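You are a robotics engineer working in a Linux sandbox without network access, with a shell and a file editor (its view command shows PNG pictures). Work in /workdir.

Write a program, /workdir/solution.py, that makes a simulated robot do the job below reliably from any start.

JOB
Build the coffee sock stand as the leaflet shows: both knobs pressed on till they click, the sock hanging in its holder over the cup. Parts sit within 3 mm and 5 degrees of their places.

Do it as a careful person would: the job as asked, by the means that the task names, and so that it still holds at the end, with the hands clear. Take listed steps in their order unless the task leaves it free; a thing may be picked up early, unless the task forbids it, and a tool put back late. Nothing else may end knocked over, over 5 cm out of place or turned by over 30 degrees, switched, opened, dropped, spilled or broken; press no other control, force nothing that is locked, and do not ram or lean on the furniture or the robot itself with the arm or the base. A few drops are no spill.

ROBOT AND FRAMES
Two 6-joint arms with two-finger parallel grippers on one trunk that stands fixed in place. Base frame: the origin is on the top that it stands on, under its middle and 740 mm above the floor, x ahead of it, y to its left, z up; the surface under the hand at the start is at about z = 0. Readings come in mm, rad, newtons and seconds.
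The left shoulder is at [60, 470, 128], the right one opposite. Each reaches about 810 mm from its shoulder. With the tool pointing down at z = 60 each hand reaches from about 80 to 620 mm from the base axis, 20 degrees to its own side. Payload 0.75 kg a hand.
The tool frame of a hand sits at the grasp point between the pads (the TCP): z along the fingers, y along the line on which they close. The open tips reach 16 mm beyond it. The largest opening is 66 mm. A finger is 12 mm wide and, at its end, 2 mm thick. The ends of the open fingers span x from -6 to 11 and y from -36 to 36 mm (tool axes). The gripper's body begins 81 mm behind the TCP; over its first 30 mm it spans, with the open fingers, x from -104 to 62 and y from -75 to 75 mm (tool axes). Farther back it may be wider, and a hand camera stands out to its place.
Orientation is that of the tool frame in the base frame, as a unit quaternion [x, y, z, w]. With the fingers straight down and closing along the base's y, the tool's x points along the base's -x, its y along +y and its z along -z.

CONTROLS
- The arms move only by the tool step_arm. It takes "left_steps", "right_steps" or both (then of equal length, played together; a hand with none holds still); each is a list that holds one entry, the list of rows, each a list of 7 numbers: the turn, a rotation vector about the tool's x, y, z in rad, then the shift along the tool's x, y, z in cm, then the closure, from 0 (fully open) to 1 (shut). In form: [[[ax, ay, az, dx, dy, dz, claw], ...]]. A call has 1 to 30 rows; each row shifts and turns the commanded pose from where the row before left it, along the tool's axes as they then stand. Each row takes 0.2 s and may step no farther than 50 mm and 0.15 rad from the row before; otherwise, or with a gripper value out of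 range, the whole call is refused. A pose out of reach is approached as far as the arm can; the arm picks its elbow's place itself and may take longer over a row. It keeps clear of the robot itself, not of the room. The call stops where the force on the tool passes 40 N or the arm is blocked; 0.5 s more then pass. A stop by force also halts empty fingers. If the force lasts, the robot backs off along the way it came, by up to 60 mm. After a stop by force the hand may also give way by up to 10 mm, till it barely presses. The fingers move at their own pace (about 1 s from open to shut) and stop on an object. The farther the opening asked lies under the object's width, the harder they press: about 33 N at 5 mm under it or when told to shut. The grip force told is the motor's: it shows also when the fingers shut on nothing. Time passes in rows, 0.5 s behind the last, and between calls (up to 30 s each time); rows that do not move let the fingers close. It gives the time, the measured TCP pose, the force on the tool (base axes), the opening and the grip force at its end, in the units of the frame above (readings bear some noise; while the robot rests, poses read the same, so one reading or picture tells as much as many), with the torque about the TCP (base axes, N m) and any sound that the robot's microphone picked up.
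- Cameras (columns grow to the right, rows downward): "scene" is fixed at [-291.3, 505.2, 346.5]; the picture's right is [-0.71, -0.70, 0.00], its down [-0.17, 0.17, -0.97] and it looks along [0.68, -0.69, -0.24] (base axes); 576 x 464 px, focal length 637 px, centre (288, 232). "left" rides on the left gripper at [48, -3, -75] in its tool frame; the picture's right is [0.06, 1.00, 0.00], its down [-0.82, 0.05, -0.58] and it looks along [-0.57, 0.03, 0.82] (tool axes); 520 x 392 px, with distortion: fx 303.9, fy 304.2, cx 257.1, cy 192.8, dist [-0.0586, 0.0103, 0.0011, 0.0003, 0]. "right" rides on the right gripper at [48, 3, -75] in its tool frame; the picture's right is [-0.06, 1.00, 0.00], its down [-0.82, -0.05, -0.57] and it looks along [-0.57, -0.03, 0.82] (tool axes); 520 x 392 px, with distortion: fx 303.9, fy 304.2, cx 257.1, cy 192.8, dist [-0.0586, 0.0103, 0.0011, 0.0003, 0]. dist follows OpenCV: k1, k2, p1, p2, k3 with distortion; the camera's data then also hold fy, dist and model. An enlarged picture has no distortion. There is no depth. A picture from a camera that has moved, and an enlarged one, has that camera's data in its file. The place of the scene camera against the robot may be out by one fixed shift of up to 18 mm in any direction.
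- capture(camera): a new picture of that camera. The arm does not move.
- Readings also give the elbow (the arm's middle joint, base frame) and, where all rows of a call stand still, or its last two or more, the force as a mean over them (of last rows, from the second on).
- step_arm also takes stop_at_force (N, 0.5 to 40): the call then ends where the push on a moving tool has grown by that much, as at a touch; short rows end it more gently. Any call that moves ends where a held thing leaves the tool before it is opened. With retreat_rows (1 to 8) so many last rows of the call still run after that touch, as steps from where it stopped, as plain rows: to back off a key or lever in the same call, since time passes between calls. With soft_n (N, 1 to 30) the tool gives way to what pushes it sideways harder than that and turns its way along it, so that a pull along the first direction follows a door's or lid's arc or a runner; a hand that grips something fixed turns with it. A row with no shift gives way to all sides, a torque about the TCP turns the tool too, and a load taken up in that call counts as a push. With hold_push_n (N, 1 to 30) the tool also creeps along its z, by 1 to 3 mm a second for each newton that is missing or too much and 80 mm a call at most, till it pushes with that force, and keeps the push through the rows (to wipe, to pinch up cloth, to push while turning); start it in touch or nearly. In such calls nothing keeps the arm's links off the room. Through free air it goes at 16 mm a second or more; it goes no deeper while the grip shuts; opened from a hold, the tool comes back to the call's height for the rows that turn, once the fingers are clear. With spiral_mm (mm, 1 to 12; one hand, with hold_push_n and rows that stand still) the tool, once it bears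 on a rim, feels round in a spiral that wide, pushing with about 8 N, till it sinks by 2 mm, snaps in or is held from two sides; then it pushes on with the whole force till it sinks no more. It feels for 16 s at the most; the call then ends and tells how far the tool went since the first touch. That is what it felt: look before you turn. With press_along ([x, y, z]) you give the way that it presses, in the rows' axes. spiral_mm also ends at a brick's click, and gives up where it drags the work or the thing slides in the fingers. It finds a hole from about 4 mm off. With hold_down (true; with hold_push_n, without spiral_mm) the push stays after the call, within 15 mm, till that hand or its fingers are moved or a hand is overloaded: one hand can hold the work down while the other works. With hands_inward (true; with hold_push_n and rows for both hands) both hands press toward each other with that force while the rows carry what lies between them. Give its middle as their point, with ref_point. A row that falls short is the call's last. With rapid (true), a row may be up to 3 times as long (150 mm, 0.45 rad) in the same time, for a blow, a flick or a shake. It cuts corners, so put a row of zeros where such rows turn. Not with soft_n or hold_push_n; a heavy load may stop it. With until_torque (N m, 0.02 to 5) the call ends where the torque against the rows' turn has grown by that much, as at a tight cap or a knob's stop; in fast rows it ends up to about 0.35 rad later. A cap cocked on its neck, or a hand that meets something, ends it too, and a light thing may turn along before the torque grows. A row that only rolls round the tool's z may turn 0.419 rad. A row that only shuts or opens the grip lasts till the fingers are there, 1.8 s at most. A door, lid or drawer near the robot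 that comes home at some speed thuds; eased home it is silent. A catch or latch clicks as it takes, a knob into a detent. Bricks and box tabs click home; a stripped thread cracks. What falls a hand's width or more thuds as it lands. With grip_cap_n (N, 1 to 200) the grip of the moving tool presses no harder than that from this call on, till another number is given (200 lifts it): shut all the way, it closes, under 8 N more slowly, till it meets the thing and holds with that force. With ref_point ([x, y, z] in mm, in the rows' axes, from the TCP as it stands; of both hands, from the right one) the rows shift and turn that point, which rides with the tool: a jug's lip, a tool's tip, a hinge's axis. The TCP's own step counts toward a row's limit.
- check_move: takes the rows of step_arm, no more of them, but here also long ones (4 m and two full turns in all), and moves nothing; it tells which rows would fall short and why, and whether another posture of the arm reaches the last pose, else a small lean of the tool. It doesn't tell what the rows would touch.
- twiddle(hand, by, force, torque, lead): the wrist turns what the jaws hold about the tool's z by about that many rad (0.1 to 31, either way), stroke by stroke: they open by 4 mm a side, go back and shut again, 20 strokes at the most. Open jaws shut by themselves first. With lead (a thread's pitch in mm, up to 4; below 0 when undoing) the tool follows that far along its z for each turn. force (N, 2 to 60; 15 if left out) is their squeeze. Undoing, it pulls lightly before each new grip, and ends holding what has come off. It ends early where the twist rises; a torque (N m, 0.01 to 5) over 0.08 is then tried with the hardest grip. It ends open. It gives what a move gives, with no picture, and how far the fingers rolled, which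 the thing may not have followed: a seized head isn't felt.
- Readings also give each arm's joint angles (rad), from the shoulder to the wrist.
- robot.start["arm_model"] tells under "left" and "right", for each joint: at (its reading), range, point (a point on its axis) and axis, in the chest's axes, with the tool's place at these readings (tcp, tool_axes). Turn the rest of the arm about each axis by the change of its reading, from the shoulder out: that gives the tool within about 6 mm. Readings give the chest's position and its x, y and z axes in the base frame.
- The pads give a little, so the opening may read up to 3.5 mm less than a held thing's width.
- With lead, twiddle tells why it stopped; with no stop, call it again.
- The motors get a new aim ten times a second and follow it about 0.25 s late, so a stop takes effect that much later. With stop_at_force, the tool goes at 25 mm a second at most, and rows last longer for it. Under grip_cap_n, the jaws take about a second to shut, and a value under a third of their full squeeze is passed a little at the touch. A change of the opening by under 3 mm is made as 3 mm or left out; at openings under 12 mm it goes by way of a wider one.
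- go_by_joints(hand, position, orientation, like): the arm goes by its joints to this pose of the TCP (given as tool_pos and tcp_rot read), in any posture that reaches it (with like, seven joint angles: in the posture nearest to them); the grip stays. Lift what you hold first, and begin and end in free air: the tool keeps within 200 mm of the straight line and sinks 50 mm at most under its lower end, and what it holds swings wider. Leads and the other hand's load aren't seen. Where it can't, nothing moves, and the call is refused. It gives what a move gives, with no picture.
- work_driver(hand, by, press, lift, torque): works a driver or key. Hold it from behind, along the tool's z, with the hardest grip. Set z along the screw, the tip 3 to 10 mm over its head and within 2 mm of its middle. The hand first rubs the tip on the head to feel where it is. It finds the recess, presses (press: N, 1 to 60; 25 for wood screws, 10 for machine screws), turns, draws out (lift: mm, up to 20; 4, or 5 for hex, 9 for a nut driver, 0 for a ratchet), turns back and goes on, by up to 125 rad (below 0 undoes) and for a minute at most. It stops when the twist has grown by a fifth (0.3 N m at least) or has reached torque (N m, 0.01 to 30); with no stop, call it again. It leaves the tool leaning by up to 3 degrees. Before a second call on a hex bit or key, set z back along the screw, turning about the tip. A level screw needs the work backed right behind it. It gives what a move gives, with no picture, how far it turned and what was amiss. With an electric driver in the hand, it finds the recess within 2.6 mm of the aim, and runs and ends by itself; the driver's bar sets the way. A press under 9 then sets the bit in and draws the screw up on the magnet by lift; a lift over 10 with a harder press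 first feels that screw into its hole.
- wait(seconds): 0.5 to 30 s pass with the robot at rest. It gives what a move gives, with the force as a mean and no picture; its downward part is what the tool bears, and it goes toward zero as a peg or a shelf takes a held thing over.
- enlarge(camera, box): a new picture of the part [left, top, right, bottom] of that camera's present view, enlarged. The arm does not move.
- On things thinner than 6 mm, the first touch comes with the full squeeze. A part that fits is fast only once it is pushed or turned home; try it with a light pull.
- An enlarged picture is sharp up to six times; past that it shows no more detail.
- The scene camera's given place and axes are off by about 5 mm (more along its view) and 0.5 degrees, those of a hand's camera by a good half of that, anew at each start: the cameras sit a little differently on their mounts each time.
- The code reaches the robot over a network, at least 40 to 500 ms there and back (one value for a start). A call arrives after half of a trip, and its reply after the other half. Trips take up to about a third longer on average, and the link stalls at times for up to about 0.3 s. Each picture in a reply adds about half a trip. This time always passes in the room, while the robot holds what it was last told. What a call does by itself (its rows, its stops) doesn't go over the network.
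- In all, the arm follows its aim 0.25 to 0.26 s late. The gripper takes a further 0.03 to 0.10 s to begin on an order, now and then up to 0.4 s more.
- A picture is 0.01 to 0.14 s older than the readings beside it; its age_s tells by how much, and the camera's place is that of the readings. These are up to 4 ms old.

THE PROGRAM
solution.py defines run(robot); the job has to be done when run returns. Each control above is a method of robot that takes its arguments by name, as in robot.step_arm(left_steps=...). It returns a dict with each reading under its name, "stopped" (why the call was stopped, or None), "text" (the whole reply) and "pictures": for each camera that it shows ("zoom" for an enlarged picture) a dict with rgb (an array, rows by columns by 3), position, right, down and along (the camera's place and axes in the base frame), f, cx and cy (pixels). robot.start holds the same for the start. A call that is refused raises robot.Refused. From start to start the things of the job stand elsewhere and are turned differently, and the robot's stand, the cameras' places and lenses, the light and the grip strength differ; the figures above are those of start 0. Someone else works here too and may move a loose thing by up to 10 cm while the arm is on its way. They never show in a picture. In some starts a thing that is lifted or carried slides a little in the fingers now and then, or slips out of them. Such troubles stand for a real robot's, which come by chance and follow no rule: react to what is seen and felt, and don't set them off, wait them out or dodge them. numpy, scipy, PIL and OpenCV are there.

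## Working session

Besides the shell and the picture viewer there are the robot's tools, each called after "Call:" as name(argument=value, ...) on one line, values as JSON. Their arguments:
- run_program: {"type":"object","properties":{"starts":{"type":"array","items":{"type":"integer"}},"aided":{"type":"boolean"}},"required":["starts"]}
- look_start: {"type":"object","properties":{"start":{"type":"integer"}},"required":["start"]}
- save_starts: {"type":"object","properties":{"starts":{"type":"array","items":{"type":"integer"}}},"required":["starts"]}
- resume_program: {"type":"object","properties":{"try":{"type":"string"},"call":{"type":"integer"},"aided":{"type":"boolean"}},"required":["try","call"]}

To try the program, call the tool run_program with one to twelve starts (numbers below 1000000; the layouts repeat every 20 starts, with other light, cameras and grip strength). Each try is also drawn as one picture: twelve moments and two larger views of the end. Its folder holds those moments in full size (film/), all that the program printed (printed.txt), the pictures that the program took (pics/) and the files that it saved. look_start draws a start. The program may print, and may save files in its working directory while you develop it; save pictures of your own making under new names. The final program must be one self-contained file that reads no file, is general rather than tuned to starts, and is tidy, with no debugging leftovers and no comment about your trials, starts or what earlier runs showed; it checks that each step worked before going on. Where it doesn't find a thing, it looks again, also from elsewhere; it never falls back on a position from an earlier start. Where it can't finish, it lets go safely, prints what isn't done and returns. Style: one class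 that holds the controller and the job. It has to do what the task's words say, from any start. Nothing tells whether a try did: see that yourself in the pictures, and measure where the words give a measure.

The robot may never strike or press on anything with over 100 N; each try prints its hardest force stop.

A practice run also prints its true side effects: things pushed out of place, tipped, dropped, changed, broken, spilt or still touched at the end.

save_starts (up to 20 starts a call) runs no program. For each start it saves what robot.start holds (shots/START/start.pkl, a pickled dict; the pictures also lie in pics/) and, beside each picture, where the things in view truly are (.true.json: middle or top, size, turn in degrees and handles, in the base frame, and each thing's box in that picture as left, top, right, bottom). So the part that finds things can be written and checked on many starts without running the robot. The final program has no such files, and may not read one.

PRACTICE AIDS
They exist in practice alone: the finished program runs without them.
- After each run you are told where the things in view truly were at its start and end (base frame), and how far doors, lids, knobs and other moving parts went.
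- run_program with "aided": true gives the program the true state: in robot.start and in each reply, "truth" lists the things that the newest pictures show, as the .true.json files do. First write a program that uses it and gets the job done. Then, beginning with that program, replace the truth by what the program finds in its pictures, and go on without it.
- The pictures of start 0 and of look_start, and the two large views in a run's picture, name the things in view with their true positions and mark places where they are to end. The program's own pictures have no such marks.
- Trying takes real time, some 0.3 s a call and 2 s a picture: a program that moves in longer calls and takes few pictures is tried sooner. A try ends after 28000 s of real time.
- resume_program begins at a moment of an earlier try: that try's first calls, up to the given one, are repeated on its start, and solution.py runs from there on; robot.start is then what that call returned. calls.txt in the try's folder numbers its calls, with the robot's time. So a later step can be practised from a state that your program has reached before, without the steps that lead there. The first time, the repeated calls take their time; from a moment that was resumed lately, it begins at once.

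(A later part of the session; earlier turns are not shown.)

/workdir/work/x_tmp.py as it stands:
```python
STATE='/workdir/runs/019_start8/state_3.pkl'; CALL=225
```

View /workdir/work/g.png

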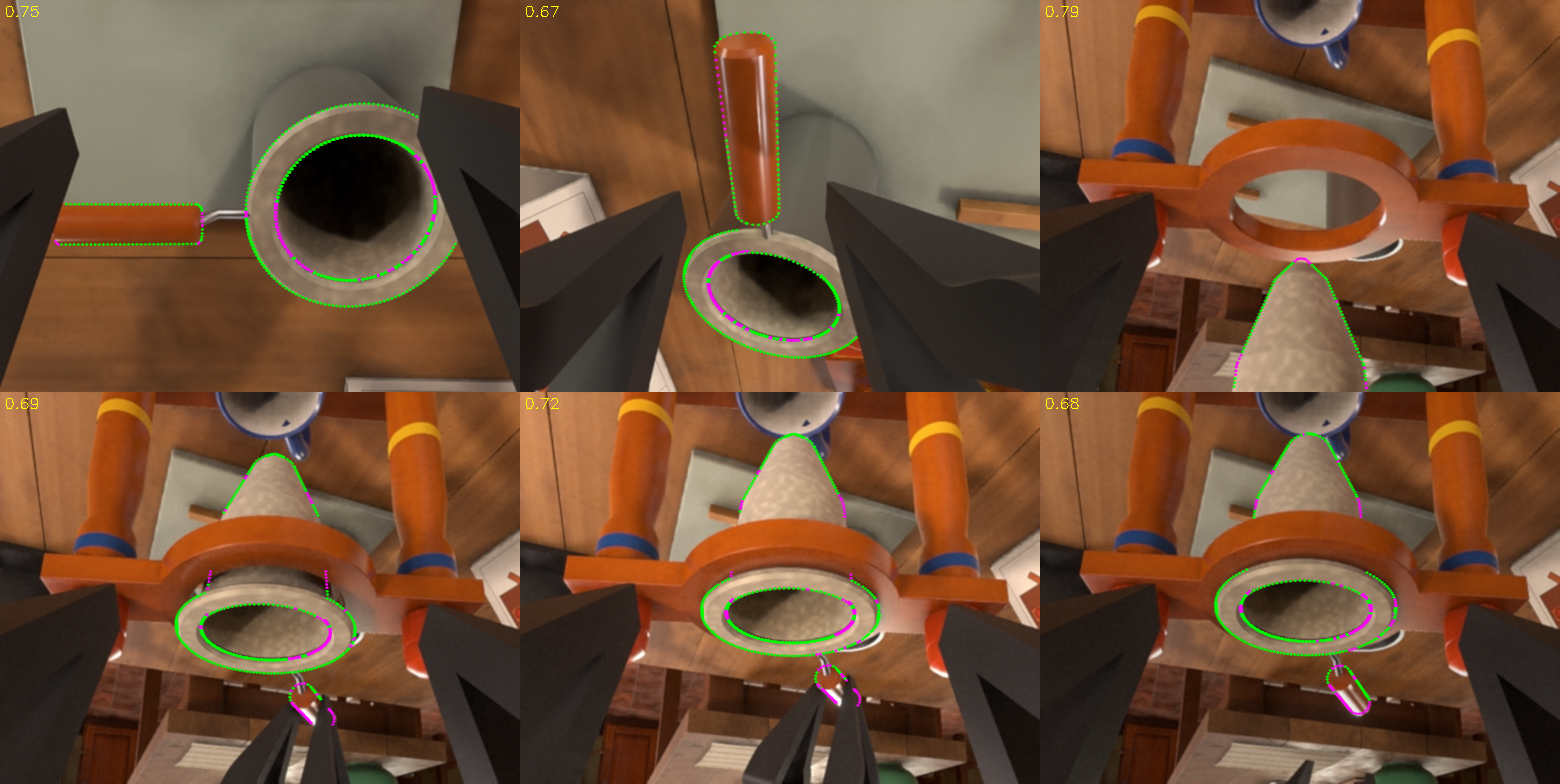

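```bash
cd /workdir/work; ls; ls src; wc -l src/*; cat mk.sh res.sh lg.sh
```

```text
calib.py
dev.py
fits.pkl
g.png
g2.png
grid.py
harness.py
kin.pkl
lg.sh
list.py
m_left0.png
m_left1.png
m_right0.png
m_right1.png
m_scene0.png
m_scene1.png
meas.py
meas2.py
mini.py
mk.sh
mont.py
rect0.png
rect1.png
rect2.png
rect3.png
res.sh
shapes_par.py
sim.py
src
t1.py
t10.py
t11.py
t12.py
t13.py
t14.py
t15.py
t16.py
t2.py
t3.py
t4.py
t5.py
t6.py
t7.py
t8.py
t9.py
x_base.py
x_cal.py
x_fric.py
x_grip.py
x_post.py
x_res.py
x_tmp.py
10_geom.py
20_shapes.py
25_parts.py
30_vision.py
40_arm.py
50_core.py
70_hands.py
80_job.py
   92 src/10_geom.py
  174 src/20_shapes.py
  105 src/25_parts.py
  229 src/30_vision.py
  140 src/40_arm.py
  344 src/50_core.py
  138 src/70_hands.py
   99 src/80_job.py
 1321 total
cd /workdir/work; cat src/*.py harness.py "$@" > ../solution.py; python -c "compile(open('/workdir/solution.py').read(),'s','exec')"
# usage: res.sh RUN TAG
cd /workdir/work
c=$(grep "=== SAVED $2 " ../runs/$1/log.txt | tail -1 | awk '{print $NF}')
echo "STATE='/workdir/runs/$1/state_$2.pkl'; CALL=$c" > x_tmp.py
sh mk.sh x_tmp.py ${3:-x_res.py}; echo call $c
# usage: lg.sh RUN [from-pattern]  -> condensed log
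d=$(ls -d /workdir/runs/$1* | tail -1); grep -v '^  #' $d/log.txt | sed -E 's/ su-1 \[0\. 0\. 0\.\] \[0\. 0\. 0\.\]//; s/'"'"'//g' | cut -c1-${W:-165}
```

```bash
cd /workdir/work/src; cat 10_geom.py 20_shapes.py 25_parts.py
```

```text
from itertools import combinations
from types import SimpleNamespace as Bag

import cv2
import numpy as np
from scipy.linalg import block_diag
from scipy.spatial.transform import Rotation

# ---------------------------------------------------------------------------
# Poses: 4 x 4 matrices, in mm
# ---------------------------------------------------------------------------

UP = np.array([0.0, 0.0, 1.0])


def unit(v):
    return v / np.maximum(np.linalg.norm(v, axis=-1, keepdims=True), 1e-12)


def turn(vector):
    return cv2.Rodrigues(np.asarray(vector, float))[0]


def turn_vector(matrix):
    return Rotation.from_matrix(matrix[:3, :3]).as_rotvec()


def pose(place=(0, 0, 0), axes=None, yaw=0.0):
    result = np.eye(4)
    result[:3, :3] = turn(UP * np.radians(yaw)) if axes is None else axes
    result[:3, 3] = place
    return result


def inverse(frame):
    return pose(-frame[:3, :3].T @ frame[:3, 3], frame[:3, :3].T)


def carry(frame, points):
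    return np.asarray(points, float) @ frame[:3, :3].T + frame[:3, 3]


def shifted(frame, shift):
    return pose(frame[:3, 3] + shift, frame[:3, :3])


def turned(frame, vector, pivot):
    spin = turn(vector)
    return pose(pivot + spin @ (frame[:3, 3] - pivot), spin @ frame[:3, :3])


def wrap(degrees, period=360.0):
    return (degrees + period / 2) % period - period / 2


def heading(vector):
    return np.degrees(np.arctan2(vector[1], vector[0]))


def yaw_of(frame):
    return heading(frame[:3, 0])


def tilt_of(frame):
    return np.degrees(np.arccos(np.clip(frame[2, 2], -1, 1)))


def turn_between(a, b):
    """The shortest turn that takes direction a to direction b."""
    axis = np.cross(a, b)
    return unit(axis) * np.arctan2(np.linalg.norm(axis), a @ b)


def upright(frame):
    return turned(frame, turn_between(frame[:3, 2], UP), frame[:3, 3])


def around(points, radius):
    return (np.reshape(points, (-1, 1, 3)) + radius * np.vstack([np.eye(3), -np.eye(3)])).reshape(-1, 3)


def direction(azimuth, dip=0.0):
    a, d = np.radians([azimuth, dip])
    return np.array([np.cos(a) * np.cos(d), np.sin(a) * np.cos(d), -np.sin(d)])


def tool_axes(azimuth, dip):
    """Fingers pointing along the azimuth and dipping so far, closing level."""
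    y, z = direction(azimuth + 90), direction(azimuth, dip)
    return np.column_stack([np.cross(y, z), y, z])


# ---------------------------------------------------------------------------
# Shapes: unions of turned profiles and drilled blocks, with a paint on each face
# ---------------------------------------------------------------------------

(NONE, ORANGE, BLUE, YELLOW, BROWN, SIDE, DARK, RED, CLOTH, ENAMEL, LINING, STEEL, BOARD,
 BLACK, TAN, GREY) = range(16)


def lathe(rows, frame=None, edges=True):
    """Rows are (radius, height, paint of the face up to the next row), the solid to the left."""
    rows = np.array(rows, float)
    return Bag(kind="lathe", r=rows[:, 0], z=rows[:, 1], paint=rows[:-1, 2].astype(int),
               frame=np.eye(4) if frame is None else frame, edges=edges)


def block(low, high, paints, holes=(), edges=True, taper=None):
    """Paints are those of the faces across x, y and z; holes are (x, y, radius).
    With taper, the top face spans that ((x, y), (x, y)) instead."""
    ends = np.array([low, high], float)
    spans = (ends, ends if taper is None else np.array(taper, float))
    corners = np.array([[[(spans[k][i, 0], spans[k][j, 1], ends[k, 2]) for k in (0, 1)]
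                         for j in (0, 1)] for i in (0, 1)])
    faces = np.array([np.take(corners, side, axis) for axis in range(3) for side in (0, 1)])
    middles = faces.mean((1, 2))
    normals = unit(np.cross(faces[:, 1, 1] - faces[:, 0, 0], faces[:, 1, 0] - faces[:, 0, 1]))
    normals *= np.sign(np.sum(normals * (middles - middles.mean(0)), 1))[:, None]
    return Bag(kind="block", corners=corners, normals=normals, levels=np.sum(normals * middles, 1),
               paint=np.repeat(np.broadcast_to(paints, 3), 2), holes=holes, frame=np.eye(4), edges=edges)


def rod(start, end, radius, paint, edges=True):
    start, end = np.array(start, float), np.array(end, float)
    length = np.linalg.norm(end - start)
    frame = pose(start, turn(turn_between(UP, unit(end - start))))
    return lathe([(0, 0, paint), (radius, 0, paint), (radius, length, paint), (0, length, paint)],
                 frame, edges)


def cast_lathe(part, eye, rays):
    r0, r1, z0, z1 = part.r[:-1], part.r[1:], part.z[:-1], part.z[1:]
    flat = np.abs(z1 - z0) < 1e-6
    slope = (r1 - r0) / np.where(flat, 1, z1 - z0)
    dx, dy, dz = rays[:, 0:1], rays[:, 1:2], rays[:, 2:3] + 1e-12
    at_eye = r0 + slope * (eye[2] - z0)
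    a = dx * dx + dy * dy - (slope * dz) ** 2 + 1e-12
    b = eye[0] * dx + eye[1] * dy - at_eye * slope * dz
    square = b * b - a * (eye[0] ** 2 + eye[1] ** 2 - at_eye ** 2)
    root = np.sqrt(np.maximum(square, 0))
    depth = (z0 - eye[2]) / dz
    out = np.hypot(eye[0] + depth * dx, eye[1] + depth * dy)
    depth = np.where(flat & (depth > 0) & ((out - r0) * (out - r1) <= 0), depth, np.inf)
    for t in ((-b - root) / a, (-b + root) / a):
        z = eye[2] + t * dz
        hit = ~flat & (square > 0) & (t > 0) & ((z - z0) * (z - z1) <= 0)
        depth = np.where(hit, np.minimum(depth, t), depth)
    return depth.min(1), part.paint[depth.argmin(1)]


def cast_block(part, eye, rays):
    slope = rays @ part.normals.T + 1e-12
    t = (part.levels - part.normals @ eye) / slope
    near = np.where(slope < 0, t, -1e6)
    depth, face = near.max(1), near.argmax(1)
    hit = (depth < np.where(slope > 0, t, np.inf).min(1)) & (depth > 0)
    spot = eye + depth[:, None] * rays
    for x, y, radius in part.holes:
        hit &= np.hypot(spot[:, 0] - x, spot[:, 1] - y) > radius
    return np.where(hit, depth, np.inf), part.paint[face]


def cast(bodies, eye, rays):
    """Depth and paint of what each ray meets first among the (shape, pose) pairs."""
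    depth, paint = np.full(len(rays), np.inf), np.full(len(rays), NONE)
    for shape, frame in bodies:
        for part in shape:
            back = inverse(frame @ part.frame)
            caster = cast_lathe if part.kind == "lathe" else cast_block
            d, p = caster(part, carry(back, eye), rays @ back[:3, :3].T)
            nearer = d < depth
            depth, paint = np.where(nearer, d, depth), np.where(nearer, p, paint)
    return depth, paint


def lathe_edges(part, eye, gap):
    points, tangents = [], []
    faces = unit(np.column_stack([np.diff(part.z), -np.diff(part.r)]))
    away, bearing = np.hypot(eye[0], eye[1]), np.arctan2(eye[1], eye[0])
    for i, (r, z) in enumerate(zip(part.r, part.z)):
        if r < 0.5:
            continue
        angle = np.linspace(0, 2 * np.pi, int(np.clip(2 * np.pi * r / gap, 16, 160)), False)
        beside = [j for j in (i - 1, i) if 0 <= j < len(faces)]
        facing = np.array([faces[j, 0] * (away * np.cos(angle - bearing) - r)
                           + faces[j, 1] * (eye[2] - z) > 0 for j in beside])
        if len(beside) == 2:
            painted = part.paint[i - 1] != part.paint[i]
            angle = angle[facing.any(0) if painted else facing[0] != facing[1]]
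        points.append(np.column_stack([r * np.cos(angle), r * np.sin(angle), z + 0 * angle]))
        tangents.append(np.column_stack([-np.sin(angle), np.cos(angle), 0 * angle]))
    for j, (out, up) in enumerate(faces):
        length = np.hypot(part.r[j + 1] - part.r[j], part.z[j + 1] - part.z[j])
        cosine = (out * part.r[j] - up * (eye[2] - part.z[j])) / (out * away + 1e-9)
        if out < 0.05 or abs(cosine) >= 1 or length < 1:
            continue
        count = int(np.ceil(length / gap))
        share = (np.arange(count)[:, None] + 0.5) / count
        for angle in bearing + np.arccos(cosine) * np.array([-1, 1]):
            a, b = (np.array([part.r[k] * np.cos(angle), part.r[k] * np.sin(angle), part.z[k]])
                    for k in (j, j + 1))
            points.append(a + share * (b - a))
            tangents.append(np.tile(unit(b - a), (count, 1)))
    return np.vstack(points), np.vstack(tangents)


def block_edges(part, eye, gap):
    points, tangents = [np.zeros((0, 3))], [np.zeros((0, 3))]
    facing = (part.normals @ eye > part.levels).reshape(3, 2)
    for axis, u, v in ((0, 1, 2), (1, 2, 0), (2, 0, 1)):
        for i, j in ((0, 0), (0, 1), (1, 0), (1, 1)):
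            if facing[u, i] or facing[v, j]:
                a, b = part.corners.transpose(u, v, axis, 3)[i, j]
                count = int(np.ceil(np.linalg.norm(b - a) / (1.5 * gap)))
                points.append(np.linspace(a, b, 2 * count + 1)[1::2])
                tangents.append(np.tile(unit(b - a), (count, 1)))
    return np.vstack(points), np.vstack(tangents)


def shape_edges(shape, frame, eye, gap):
    """Points and tangents on the outlines and paint borders of a shape, as seen from the eye."""
    points, tangents = [], []
    for part in shape:
        if part.edges:
            place = frame @ part.frame
            finder = lathe_edges if part.kind == "lathe" else block_edges
            p, t = finder(part, carry(inverse(place), eye), gap)
            points.append(carry(place, p))
            tangents.append(t @ place[:3, :3].T)
    return np.vstack(points), np.vstack(tangents)


def skin(shape, gap=12.0):
    """Points spread over the surface of a shape."""
    points = []
    for part in shape:
        if part.kind == "block":
            shares = [np.linspace(0, 1, 2 + int(size // gap)) for size in np.ptp(part.corners, axis=(0, 1, 2))]
            grid = np.stack(np.meshgrid(*shares), -1).reshape(-1, 3)
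            grid = grid[np.any(grid % 1 == 0, 1)]
            local = np.einsum("ni,nj,nk,ijkc->nc", *(np.column_stack([1 - g, g]) for g in grid.T), part.corners)
        else:
            along = np.cumsum([0, *np.hypot(np.diff(part.r), np.diff(part.z))])
            stops = np.linspace(0, along[-1], 2 + int(along[-1] // (gap / 2)))
            local = np.array([(r * np.cos(a), r * np.sin(a), z)
                              for r, z in zip(np.interp(stops, along, part.r), np.interp(stops, along, part.z))
                              for a in np.linspace(0, 2 * np.pi, 1 + int(2 * np.pi * r // gap), False) + z])
        points.append(carry(part.frame, local))
    return np.vstack(points)


def distances(shape, frame, points):
    """How far each point at least is from a shape; a turned part counts as its enclosing tube."""
    nearest = np.full(len(points), np.inf)
    for part in shape:
        local = carry(inverse(frame @ part.frame), points)
        if part.kind == "block":
            away = (part.normals @ local.T - part.levels[:, None]).max(0)
        else:
            r, z = np.hypot(local[:, 0], local[:, 1]), local[:, 2]
            away = np.max([r - part.r.max(), (part.r.min() or -np.inf) - r,
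                           z - part.z.max(), part.z.min() - z], 0)
        nearest = np.minimum(nearest, away)
    return nearest


# The kit. Each part's origin is in the middle of the face that it rests on when built in.
SPAN = 75.0             # from the middle of the base or the holder to a hole
BASE_TOP = 30.0
POST_SHOULDER = 175.0
PIN = 25.0
TENON = 18.0
HOLDER_THICK = 12.0
BOARD_TOP = 10.0
HANDLE_TURN = -65.0     # how the leaflet turns both handles from the line of the posts


def band(radius, low, high, paint):
    return [(radius, low - 0.01, paint), (radius + 0.2, low, paint), (radius + 0.2, high, paint),
            (radius, high + 0.01, ORANGE)]


POST = [lathe([(0, -TENON, ORANGE), (5.4, -TENON, ORANGE), (6.9, 1.7 - TENON, ORANGE), (6.9, 0, ORANGE)]),
        lathe([(0, 0, ORANGE), (13, 0, ORANGE), *band(13, 7, 14.1, BLUE), (13, 19.3, ORANGE), (9.7, 27.6, ORANGE),
               (12.5, 51, ORANGE), *band(12.5, 84.4, 91.6, YELLOW), (12.5, 124, ORANGE), (9.7, 147.4, ORANGE),
               (13, 155.8, ORANGE), *band(13, 161.3, 168.4, BLUE), (13, 175, ORANGE), (0, 175, ORANGE)]),
        lathe([(5.8, 175, ORANGE), (5.8, 197, ORANGE), (4, 200, ORANGE), (0, 200, ORANGE)])]
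BASE = [block((-99.5, -59.4, 1.5), (99.5, 59.4, BASE_TOP), (BROWN, SIDE, BROWN), [(-SPAN, 0, 7.1), (SPAN, 0, 7.1)]),
        lathe([(38.15, 30, YELLOW), (38.15, 35.4, YELLOW), (37.5, 36.1, YELLOW), (31.6, 36.1, YELLOW),
               (30.4, 34.9, YELLOW), (30.4, 30, YELLOW)]),
        *(lathe([(7.1, 30, DARK), (7.1, 10, DARK), (0, 10, DARK)], pose((x, 0, 0))) for x in (-SPAN, SPAN))]
HOLDER = [lathe([(34.1, 0.2, ORANGE), (48.6, 0.2, ORANGE), (48.6, 11.3, ORANGE), (48.1, 11.8, ORANGE),
                 (35.6, 11.8, ORANGE), (34.1, 10.3, ORANGE), (34.1, 0.2, ORANGE)]),
          block((44, -16.4, 0.2), (93.5, 16.4, 11.8), ORANGE, [(SPAN, 0, 7)]),
          block((-93.5, -16.4, 0.2), (-44, 16.4, 11.8), ORANGE, [(-SPAN, 0, 7)]),
          *(lathe([(7, 11.8, NONE), (7, 0.2, NONE)], pose((x, 0, 0))) for x in (-SPAN, SPAN))]
KNOB = [lathe([(0, 0, RED), (13, 0, RED), (13, 15, RED), (12, 22.1, RED), (8.2, 25.5, RED), (0, 27.3, RED)])]
EAR = [(28, 0, 49.9), (41, 0, 48.1), (51, 0, 45.3), (57.5, 0, 38.2), (59, 0, 30.6),
       (57.5, 0, 23), (51, 0, 16), (41, 0, 13.1), (28, 0, 11.4)]
CUP = [lathe([(0, 0, ENAMEL), (26, 0, ENAMEL), (29, 3, ENAMEL), (29, 57.2, ENAMEL), (28.2, 58, ENAMEL),
              (26.5, 58, ENAMEL), (26, 57.4, LINING), (26, 3, LINING), (0, 3, LINING)]),
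       *(rod(a, b, 5.1, ENAMEL) for a, b in zip(EAR, EAR[1:]))]
SOCK = [lathe([(0, -97, CLOTH), (5, -97, CLOTH), (13.6, -80, CLOTH), (25.8, -45, CLOTH), (29.5, 0, LINING),
               (27.6, 0, LINING), (23.8, -45, LINING), (0, -90, LINING)]),
        lathe([(27.6, 0, CLOTH), (36.3, 0, CLOTH), (38, 1.7, CLOTH), (38, 4.3, CLOTH), (36.3, 6, CLOTH),
               (31, 6, CLOTH), (27.6, 2.6, LINING), (27.6, 0, LINING)]),
        lathe([(0, 0, ORANGE), (5, 0, ORANGE), (6, 1, ORANGE), (6.9, 47, ORANGE), (5.9, 48, ORANGE), (0, 48, ORANGE)],
              pose((53, 0, 11.4), turn([0, np.pi / 2, 0])))]

# What the parts come on, and the room.
SOCKET = [lathe([(13.8, -20, TAN), (13.8, 0, TAN), (0, 0, TAN)])]
RAILS = [block((x - 7, -32, -10), (x + 7, 32, 0), TAN) for x in (-58, 58)]
CAN = [lathe([(37.5, -100, STEEL), (37.5, 0, STEEL), (35, 0, STEEL), (35, -100, STEEL)])]
POST_BOARD = [block((-100, -100, 0), (100, 100, BOARD_TOP), BOARD)]
SOCK_BOARD = [block((-110, -110, 0), (110, 110, BOARD_TOP), BOARD)]
TABLE = [block((-500, -900, -50), (1000, 900, 0), NONE)]
MAST = [rod((0, 0, 0), (0, 0, 900), 50, NONE)]
LEAFLET = [block((0, -500, 0), (250, 500, 280), NONE, taper=((120, -500), (250, 500)))]

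# The gripper, in tool axes.
OPEN_WIDTH = 66.0
PALM = [block((-20, -75, -112), (20, 75, -81), GREY), block((-34, -75, -114), (34, 75, -100), GREY),
        block((-36, -18, -150), (20, 18, -114), GREY), block((20, -12, -95), (63, 12, -73), GREY),
        block((-107, -22, -150), (-36, 22, -103), GREY)]


def fingers(width):
    def span(side, inner, outer):
        return sorted([side * (width / 2 + inner), side * (width / 2 + outer)])

    tips, roots = [], []
    for side in (-1, 1):
        (a, b), (c, d) = span(side, 7, 29), span(side, -0.5, 1)
        tips.append(block((-26.9, a, -50), (22.1, b, 16), GREY, taper=((-1.3, c), (8.7, d))))
        roots.append(block((-28, a, -81), (28, b, -50), GREY, edges=False))
    return tips + roots


def grasp(point, axes, bite, cost=0.0):
    """A hold with the finger tips reaching bite mm past this point of a part."""
    return Bag(pose=pose(point, axes) @ pose((-2.5, 0, bite - 16)), cost=cost)


AROUND = range(0, 360, 15)

# width: the opening on the part; opening: the one to go for it; near: how far short of its hold
# the finger tips are still clear of it; lift: how far it has to rise to come free; entry: how far
# over its place it has to be lined up; spins: the turns after which it looks the same.
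KINDS = {
    "base": Bag(shape=BASE, width=7.5, opening=28.0, near=14.0, lift=4.0, entry=0.0, spins=(0, 180),
                grasps=[grasp(34.3 * direction(a) + 33 * UP, tool_axes(a + side, 90), 2.5)
                        for a in AROUND for side in (-90, 90)]),
    "post": Bag(shape=POST, width=26.0, opening=50.0, near=22.0, lift=43.0, entry=TENON, spins=AROUND,
                grasps=[grasp(165 * UP, tool_axes(a, dip), 9, abs(dip - 55) / 30)
                        for a in AROUND for dip in (70, 55, 40, 25)]),
    "cup": Bag(shape=CUP, width=3.0, opening=20.0, near=20.0, lift=35.0, entry=6.0, spins=(0,),
               grasps=[grasp(27.5 * direction(a) + 52 * UP, tool_axes(a + side, dip), 8)
                       for a in range(30, 331, 10) for side in (-90, 90) for dip in (48, 55, 70, 90)]),
    "holder": Bag(shape=HOLDER, width=14.5, opening=34.0, near=22.0, lift=30.0, entry=PIN, spins=(0, 180),
                  grasps=[grasp(41.4 * direction(a + half) + 6 * UP, tool_axes(a + side, dip), bite, (7 - bite) / 2)
                          for a in (38, 55, 72, 90, 108, 125, 142) for half in (0, 180) for side in (-90, 90)
                          for dip in (105, 90, 75, 60, 45) for bite in (7, 2)]),
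    "knob": Bag(shape=KNOB, width=26.0, opening=44.0, near=25.0, lift=30.0, entry=PIN - HOLDER_THICK, spins=AROUND,
                grasps=[grasp(10 * UP, tool_axes(a, dip), 4, abs(dip - 60) / 40)
                        for a in AROUND for dip in (90, 75, 60, 45)]),
    "sock": Bag(shape=SOCK, width=12.5, opening=36.0, near=22.0, lift=125.0, entry=4.0, spins=(0,),
                grasps=[grasp((68, 0, 11.4), turn([np.radians(roll), 0, 0]) @ tool_axes(a, dip), 9, abs(roll) / 60)
                        for a in (0, 180) for dip in (50, 65, 80, 95, 110) for roll in range(-45, 46, 15)]),
}
```

```bash
cd /workdir/work/src; cat 30_vision.py 40_arm.py
```

```text
# ---------------------------------------------------------------------------
# Pictures
# ---------------------------------------------------------------------------

# Each paint's redness, blueness, range of brightness, and the spreads of the first two.
TINTS = np.zeros((16, 6))
TINTS[:] = (0.0, 0.0, 0.0, 6.0, 1.0, 1.0)
TINTS[ORANGE] = (0.68, -0.88, 3.7, 4.9, 0.10, 0.26)
TINTS[BLUE] = (-0.30, 0.40, 3.6, 5.0, 0.17, 0.16)
TINTS[YELLOW] = (0.31, -1.22, 3.9, 5.3, 0.10, 0.22)
TINTS[BROWN] = (0.68, -0.74, 3.5, 4.6, 0.10, 0.20)
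TINTS[SIDE] = (0.82, -0.62, 3.5, 4.7, 0.16, 0.20)
TINTS[DARK] = (0.45, -0.30, 2.4, 3.3, 0.35, 0.28)
TINTS[RED] = (0.94, -0.52, 3.7, 4.9, 0.13, 0.17)
TINTS[CLOTH] = (0.15, -0.21, 4.5, 5.5, 0.07, 0.08)
TINTS[ENAMEL] = (-0.15, 0.36, 3.7, 5.0, 0.13, 0.15)
TINTS[LINING] = (0.16, -0.15, 2.4, 5.3, 0.10, 0.10)
TINTS[STEEL] = (0.11, -0.12, 3.3, 4.9, 0.10, 0.10)
TINTS[BOARD] = (0.05, -0.17, 4.1, 5.2, 0.07, 0.07)
TINTS[BLACK] = (0.14, -0.11, 2.8, 4.15, 0.08, 0.07)
TINTS[GREY] = (0.12, -0.10, 2.6, 4.7, 0.08, 0.07)
TINTS[TAN] = (0.45, -0.58, 3.8, 4.8, 0.10, 0.14)


def camera_pose(picture):
    left, _, right = np.linalg.svd(np.column_stack([picture[k] for k in ("right", "down", "along")]))
    return pose(picture["position"], left @ right)


def camera_view(picture, frame):
    """The geometry of a picture taken from this pose."""
    return Bag(frame=frame, eye=frame[:3, 3], size=np.array(np.shape(picture["rgb"])[1::-1]),
               focal=np.array([picture["f"], picture.get("fy", picture["f"])], float),
               centre=np.array([picture["cx"], picture["cy"]], float) - 0.5,
               lens=np.array(picture.get("dist", np.zeros(5)), float))


def make_view(picture, frame):
    rgb = cv2.GaussianBlur(np.asarray(picture["rgb"], np.float32), (0, 0), 0.6)
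    return Bag(**vars(camera_view(picture, frame)), rgb=rgb, maps={})


def project(view, points):
    """Pixel of each point; what is behind the camera or far to its side lands outside."""
    local = (np.asarray(points, float) - view.eye) @ view.frame[:3, :3]
    depth = np.maximum(local[..., 2], 1e-3)
    x, y = np.clip(local[..., 0] / depth, -2, 2), np.clip(local[..., 1] / depth, -2, 2)
    k1, k2, p1, p2, k3 = view.lens
    rr = x * x + y * y
    swell = 1 + rr * (k1 + rr * (k2 + rr * k3))
    bent = np.stack([x * swell + 2 * p1 * x * y + p2 * (rr + 2 * x * x),
                     y * swell + 2 * p2 * x * y + p1 * (rr + 2 * y * y)], -1)
    return bent * view.focal + view.centre


def rays_at(view, pixels):
    flat = (np.reshape(pixels, (-1, 1, 2)) - view.centre) / view.focal
    flat = cv2.undistortPoints(flat, np.eye(3), view.lens)[:, 0]
    return unit(np.column_stack([flat, np.ones(len(flat))]) @ view.frame[:3, :3].T)


def inside(view, pixels, margin=0):
    return np.all((pixels >= margin) & (pixels <= view.size - 1 - margin), -1)


def sample(image, pixels):
    pixels = np.asarray(pixels, np.float32)
    return cv2.remap(image, pixels[..., 0], pixels[..., 1], cv2.INTER_LINEAR,
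                     borderMode=cv2.BORDER_REPLICATE)


def tint(rgb):
    """Redness against green, blueness against green, and brightness, all logarithmic."""
    log = np.log(rgb + 12.0)
    return np.stack([log[..., 0] - log[..., 1], log[..., 2] - log[..., 1], log.mean(-1)], -1)


def unlikeness(tints, paint):
    """How many spreads each tint lies from a paint; brightness counts only outside its range."""
    red, blue, dim, bright, red_spread, blue_spread = np.moveaxis(TINTS[paint], -1, 0)
    light = (tints[..., 2] - np.clip(tints[..., 2], dim, bright)) / 0.15
    return np.sqrt(((tints[..., 0] - red) / red_spread) ** 2
                   + ((tints[..., 1] - blue) / blue_spread) ** 2 + light ** 2)


def likeness(tints, paint):
    return 1 / (1 + (unlikeness(tints, paint) / 2) ** 4)


def visible_edges(view, shape, frame, others, spacing, margin=4):
    """The edge points of a shape that this view shows, with the paints on their two sides."""
    distance = np.linalg.norm(frame[:3, 3] - view.eye)
    points, tangents = shape_edges(shape, frame, view.eye, max(spacing * distance / view.focal[0], 1.0))
    pixels = project(view, points)
    keep = inside(view, pixels, margin)
    points, tangents, pixels = points[keep], tangents[keep], pixels[keep]
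    reach = np.linalg.norm(points - view.eye, axis=1)
    across = unit(np.cross(tangents, points - view.eye))
    step = across * np.clip(1.2 * reach / view.focal[0], 0.45, 0.9)[:, None]
    sides = np.vstack([points - step, points + step])
    rays = unit(sides - view.eye)
    depth, paint = cast([(shape, frame)], view.eye, rays)
    depth, paint = depth.reshape(2, -1) - reach, paint.reshape(2, -1)
    along = unit(project(view, points + 0.1 * tangents) - pixels)
    normal = along[:, ::-1] * [1, -1]
    normal *= np.sign(np.sum(normal * (project(view, points + step) - pixels), 1))[:, None]
    keep = (depth.max(0) > -3) & (np.abs(depth.min(0) + 5) < 10) & (paint[0] != paint[1])
    keep[keep] = cast(others, view.eye, unit(points[keep] - view.eye))[0] > reach[keep] - 2.5
    return Bag(points=points[keep], pixels=pixels[keep], normal=normal[keep], paint=paint[:, keep])


def match_edges(view, edges, reach):
    """For each edge point: how far along its normal the picture shows that edge, how well,
    and whether the black robot hides the place."""
    offsets = np.arange(-reach - 3, reach + 4, dtype=float)
    line = edges.pixels[:, None] + offsets[None, :, None] * edges.normal[:, None]
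    sideways = edges.normal[:, None, ::-1] * [1, -1]
    colour = sum(sample(view.rgb, line + s * sideways) for s in (-1.2, 0, 1.2)) / 3
    tints = tint(colour)
    sides = (tints[:, :-6] + tints[:, 1:-5]) / 2, (tints[:, 5:-1] + tints[:, 6:]) / 2
    fitting, leaning, black = 1.0, 0.0, [likeness(side, BLACK) for side in sides]
    for paint, own, other, dark in zip(edges.paint, sides, sides[::-1], black):
        known = (paint != NONE)[:, None]
        off = unlikeness(own, paint[:, None])
        fitting = fitting * np.where(known, 1 / (1 + (off / 3) ** 4), 1 - 0.5 * dark)
        leaning = leaning + known * (unlikeness(other, paint[:, None]) - off)
    fitting = 0.1 + 0.9 * fitting * np.clip(0.3 + 0.7 * leaning, 0, 1)
    change = (tints[:, 2:] - tints[:, :-2]) * [1, 1, 0.5]
    slope = np.linalg.norm(change, axis=-1)
    mid, low, high = slope[:, 2:-2], slope[:, 1:-3], slope[:, 3:-1]
    score = fitting * mid / (mid + 0.15) * (mid >= low) * (mid >= high) * inside(view, line[:, 3:-3], 2)
    best = (score * np.exp(-0.5 * (offsets[3:-3] / reach) ** 2)).argmax(1)
    rows = np.arange(len(best))
    near = colour[rows[:, None], best[:, None] + np.arange(7)]
    level = near[:, 1:-1].mean(1) + 12
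    way = (near[:, 5] - near[:, 1]) / level
    way = (way - 0.7 * way.mean(1, keepdims=True)) / level
    steep = np.einsum("nsc,nc->ns", near[:, 2:] - near[:, :-2], way)
    peak = 1 + steep[:, 1:4].argmax(1)
    low, mid, high = (steep[rows, peak + k] for k in (-1, 0, 1))
    fine = peak - 2 + np.clip(0.5 * (high - low) / np.maximum(2 * mid - low - high, 1e-9), -0.5, 0.5)
    hidden = np.minimum(black[0][:, reach], black[1][:, reach]) > 0.5
    return offsets[3 + best] + fine, score[rows, best], hidden


def slide_shape(view, shape, frame, others, reach):
    """Slides a shape's outline over the picture, up to reach mm, to where its paints fit best."""
    per_mm = view.focal[0] / np.linalg.norm(frame[:3, 3] - view.eye)
    edges = visible_edges(view, shape, frame, others, 6.0, -reach * per_mm / 2)
    if len(edges.points) < 8:
        return 0.0, frame
    stride = max(1.5, reach * per_mm / 20)
    steps = stride * np.arange(-int(reach * per_mm / stride), int(reach * per_mm / stride) + 1)
    shifts = np.stack(np.meshgrid(steps, steps), -1).reshape(-1, 2)
    total = np.zeros(len(shifts))
    gap = max(2.0, stride) * edges.normal
    for paint in np.setdiff1d(edges.paint, [NONE]):
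        if paint not in view.maps:
            view.maps[paint] = cv2.GaussianBlur(likeness(tint(view.rgb), paint).astype(np.float32), (0, 0), 1)
        for side, sign in ((0, -1), (1, 1)):
            mine = edges.paint[side] == paint
            if mine.any():
                own, other = (sample(view.maps[paint], (edges.pixels + s * gap)[mine, None] + shifts)
                              for s in (sign, -sign))
                total += np.maximum(own - other, -0.2).sum(0)
    best = total.argmax()
    middle = edges.pixels.mean(0)
    rays = rays_at(view, [middle, middle + shifts[best]])
    return total[best] / np.sum(edges.paint != NONE), turned(frame, turn_between(*rays), view.eye)


def edge_slopes(view, points, normal, pivot):
    """How far each edge point moves along its normal for a turn about the pivot and a shift."""
    pixels = project(view, points)
    by_shift = np.column_stack([np.sum((project(view, points + 0.01 * axis) - pixels) * normal, 1)
                                for axis in np.eye(3)]) / 0.01
    return np.hstack([np.cross(points - pivot, by_shift), by_shift])


def fit_shape(views, shape, guess, others=(), slack=10.0, lean=6.0, spin=10.0):
    """Moves a shape from the guess till its edges lie on those in the views.

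    slack (mm), lean and spin (degrees) say how far off the guess may be. A seventh unknown
    lets the outline be a little fatter or thinner than the model's."""
    frame, fat, search = guess, 0.0, slack
    prior = np.array([*np.radians([lean, lean, spin]), slack, slack, slack, 0.2]) ** -2.0
    for _ in range(12):
        found, finest = [], True
        for view in views:
            edges = visible_edges(view, shape, frame, others, 4.0)
            if len(edges.points):
                per_mm = view.focal[0] / np.linalg.norm(edges.points - view.eye, axis=1)
                edges.view, edges.grain = view, np.maximum(1.0, 0.45 * per_mm)
                edges.outward = per_mm * np.diff((edges.paint == NONE).astype(float), axis=0)[0]
                edges.slopes = np.column_stack([edge_slopes(view, edges.points, edges.normal, frame[:3, 3]),
                                                edges.outward]) / edges.grain[:, None]
                least = 3 * np.median(edges.grain)
                edges.reach = int(np.clip(search * np.median(per_mm), least, 60))
                finest &= edges.reach <= least
                offset, edges.score, edges.hidden = match_edges(view, edges, edges.reach)
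                edges.seen = edges.pixels + offset[:, None] * edges.normal
                found.append(edges)
        if not found:
            return Bag(pose=guess, support=0.0, count=0, found=found)
        start = frame
        for width in (1.0, 0.6, 0.35, 0.25, 0.25):
            for e in found:
                pixels = project(e.view, carry(frame @ inverse(start), e.points))
                e.miss = (np.sum((e.seen - pixels) * e.normal, 1) - fat * e.outward) / e.grain
                e.weight = e.score / (1 + (e.miss / np.maximum(width * e.reach / e.grain, 1.0)) ** 2) ** 2
            slopes, miss, weight = (np.concatenate([vars(e)[key] for e in found]) for key in ("slopes", "miss", "weight"))
            drift = np.array([*turn_vector(frame @ inverse(guess)), *(frame[:3, 3] - guess[:3, 3]), fat])
            normal_matrix = slopes.T @ (slopes * weight[:, None]) + np.diag(prior)
            move = np.linalg.solve(normal_matrix, slopes.T @ (weight * miss) - drift * prior)
            frame, fat = shifted(turned(frame, move[:3], frame[:3, 3]), move[3:6]), fat + move[6]
        moved = max(np.abs(carry(frame @ inverse(start), e.points) - e.points).max() for e in found)
        if finest and moved < 0.1:
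            break
        search = min(search, max(0.55 * search, moved))
    good = (np.abs(miss) < 1.2) & (np.concatenate([e.score for e in found]) > 0.15)
    shown = good | ~np.concatenate([e.hidden for e in found])
    telling = np.abs(slopes[:, :3] @ frame[:3, 2]) > 12 * np.linalg.norm(slopes[:, 3:6], axis=1)
    support = good.sum() / max(1, shown.sum())
    if spin > 10:
        support = min(support, (np.sum(good & telling) + 5) / (np.sum(shown & telling) + 5))
    return Bag(pose=frame, support=support, count=int(good.sum()), cover=np.linalg.inv(normal_matrix)[:6, :6],
               found=found, good=good, fat=fat)


# ---------------------------------------------------------------------------
# The arms. Angles: waist, shoulder, elbow, forearm roll, wrist pitch, hand roll
# ---------------------------------------------------------------------------

HANDS = ("left", "right")
JOINTS = [0, 1, 3, 4, 5, 6]     # the entries of the robot's joint lists that are in use


def make_arm(start, hand):
    model = start["arm_model"][hand]
    chest = pose(start["chest position"], np.transpose(start["chest axes"]))
    points = carry(chest, np.array(model["point"])[JOINTS])
    tool = chest @ pose(model["tcp"], np.transpose(model["tool_axes"]))
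    arm = Bag(shoulder=points[1], upper=np.linalg.norm(points[2] - points[1]),
              fore=np.linalg.norm(points[4] - points[2]), hand=np.linalg.norm(tool[:3, 3] - points[4]))
    angles = arm_angles(arm, tool)
    sense = np.sign(np.sum(chain(arm, angles).axes * np.array(model["axis"])[JOINTS], 1))
    ends = angles + sense * (np.array(model["range"]).T - model["at"])[:, JOINTS]
    arm.low, arm.high = ends.min(0) + 0.1, ends.max(0) - 0.1
    arm.low[[2, 4]] = 0.2, 0.3      # neither the elbow nor the wrist is to straighten
    arm.name, arm.sense, arm.zero = hand, sense, angles - sense * np.array(model["at"])[JOINTS]
    return arm


def chain(arm, angles):
    """The tool's pose, and a point and the axis of each joint."""
    frame, place, points, axes = np.eye(3), arm.shoulder, [], []
    for angle, axis, length in zip(angles, (2, 1, 1, 0, 1, 0), (0, arm.upper, arm.fore, 0, arm.hand, 0)):
        points.append(place)
        axes.append(frame[:, axis])
        frame = frame @ turn(np.eye(3)[axis] * angle)
        place = place + length * frame[:, 0]
    return Bag(tool=pose(place, frame[:, ::-1] * [-1, 1, 1]), points=np.array(points), axes=np.array(axes))


def arm_angles(arm, tool):
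    """The angles that give this tool pose, elbow up; beyond reach the elbow is straight."""
    wrist = tool[:3, 3] - arm.hand * tool[:3, 2] - arm.shoulder
    waist = np.arctan2(wrist[1], wrist[0])
    bend = np.arccos(np.clip((wrist @ wrist - arm.upper ** 2 - arm.fore ** 2) / (2 * arm.upper * arm.fore), -1, 1))
    lift = (np.arctan2(wrist[2], np.hypot(wrist[0], wrist[1]))
            + np.arctan2(arm.fore * np.sin(bend), arm.upper + arm.fore * np.cos(bend)))
    rest = (turn(UP * waist) @ turn([0, bend - lift, 0])).T @ (tool[:3, 2::-1] * [1, 1, -1])
    return np.array([waist, -lift, bend, np.arctan2(rest[1, 0], -rest[2, 0]),
                     np.arccos(np.clip(rest[0, 0], -1, 1)), np.arctan2(rest[0, 1], rest[0, 2])])


def joint_room(arm, angles):
    """How far the joint that is nearest to its limit is from it; below 0 when out of reach."""
    return min(np.min(angles - arm.low), np.min(arm.high - angles))


def strain(arm, tool):
    """How awkward a tool pose is: joints near their limits, a stretched elbow, a twisted forearm."""
    angles = arm_angles(arm, tool)
    room = np.minimum(angles - arm.low, arm.high - angles)
    if room.min() < 0.03:
        return np.inf
    return (3 * np.sum(np.maximum(1 - room / 0.3, 0) ** 2) + 4 * max(0.0, 1.2 - angles[2]) ** 2
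            + 0.7 * angles[3] ** 2 + 0.05 * angles[5] ** 2)


def rows_through(poses, closure):
    """The rows of step_arm that lead from the first pose through the others."""
    steps = [inverse(a) @ b for a, b in zip(poses, poses[1:])]
    return [[*map(float, turn_vector(s)), *map(float, s[:3, 3] / 10), float(closure)] for s in steps]


def twists(axes, points, pivot):
    """Turn and shift at the pivot for a unit turn about each axis through its point."""
    return np.vstack([axes.T, np.cross(axes, pivot - points).T])


def frame_twists(frame, pivot):
    axes = frame[:3, :3]
    return np.hstack([twists(axes.T, frame[:3, 3], pivot), np.vstack([np.zeros((3, 3)), axes])])


def nudged(frame, change):
    return frame @ pose(change[3:], turn(change[:3]))


LINK_RADII = np.repeat([50.0, 42.0, 38.0], [6, 12, 3])


def link_middles(joints):
    shoulder, elbow, wrist = joints.points[[1, 2, 4]]
    return np.vstack([np.linspace(shoulder, elbow, 6), np.linspace(elbow, wrist, 12),
                      np.linspace(wrist, wrist + 50 * joints.tool[:3, 2], 3)])


def links(joints):
    shoulder, elbow, wrist = joints.points[[1, 2, 4]]
    return [rod(shoulder, elbow, 45, GREY), rod(elbow, wrist + 25 * unit(wrist - elbow), 35, GREY),
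            rod(wrist - 25 * joints.tool[:3, 2], wrist + 55 * joints.tool[:3, 2], 32, GREY)]


def shares(length, eased):
    """The shares of a way after each of its rows."""
    even = np.linspace(0, 1, 1 + max(1, int(np.ceil(length))))[1:]
    return (1 - np.cos(np.pi * even)) / 2 if eased else even


def line(start, goal, pace):
    shift, spin = goal[:3, 3] - start[:3, 3], turn_vector(goal @ inverse(start))
    length = max(np.linalg.norm(shift), 300 * np.linalg.norm(spin)) / pace
    return [pose(start[:3, 3] + s * shift, turn(s * spin) @ start[:3, :3]) for s in shares(length, True)]


def sweep(arm, stops, pace, eased=False):
    """Joint angles along straight lines between the stops, about pace mm apart at the tool."""
    path = []
    for a, b in zip(stops, stops[1:]):
        tools = [chain(arm, angles).tool for angles in np.linspace(a, b, 6)]
        steps = [inverse(p) @ q for p, q in zip(tools, tools[1:])]
        longest = max(max(np.linalg.norm(s[:3, 3]), 310 * np.linalg.norm(turn_vector(s))) for s in steps)
        path += [a + s * (b - a) for s in shares(5 * longest / pace, eased)]
    return path


def ways(arm, start, end):
    """Ways between two postures, the short ones first: straight, raised, drawn in, and at random."""
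    yield [start, end]
    detours = []
    for rise in (30, 60, 100, 160):
        for back in (0, 50, 120):
            stops = []
            for angles in (start, (start + end) / 2, end):
                tool = chain(arm, angles).tool
                shift = rise * UP - back * direction(np.degrees(angles[0]))
                stops.append(arm_angles(arm, shifted(tool, shift)))
            detours += [[stops[1]], [stops[0]], [stops[2]], [stops[0], stops[2]]]
    random = np.random.default_rng(0)
    detours += [[start + random.random() * (end - start) + random.normal(0, [0.25, 0.3, 0.3, 0.2, 0.3, 0.4])]
                for _ in range(60)]
    for stops in detours:
        if min(joint_room(arm, angles) for angles in stops) > 0:
            yield [start, *stops, end]
```

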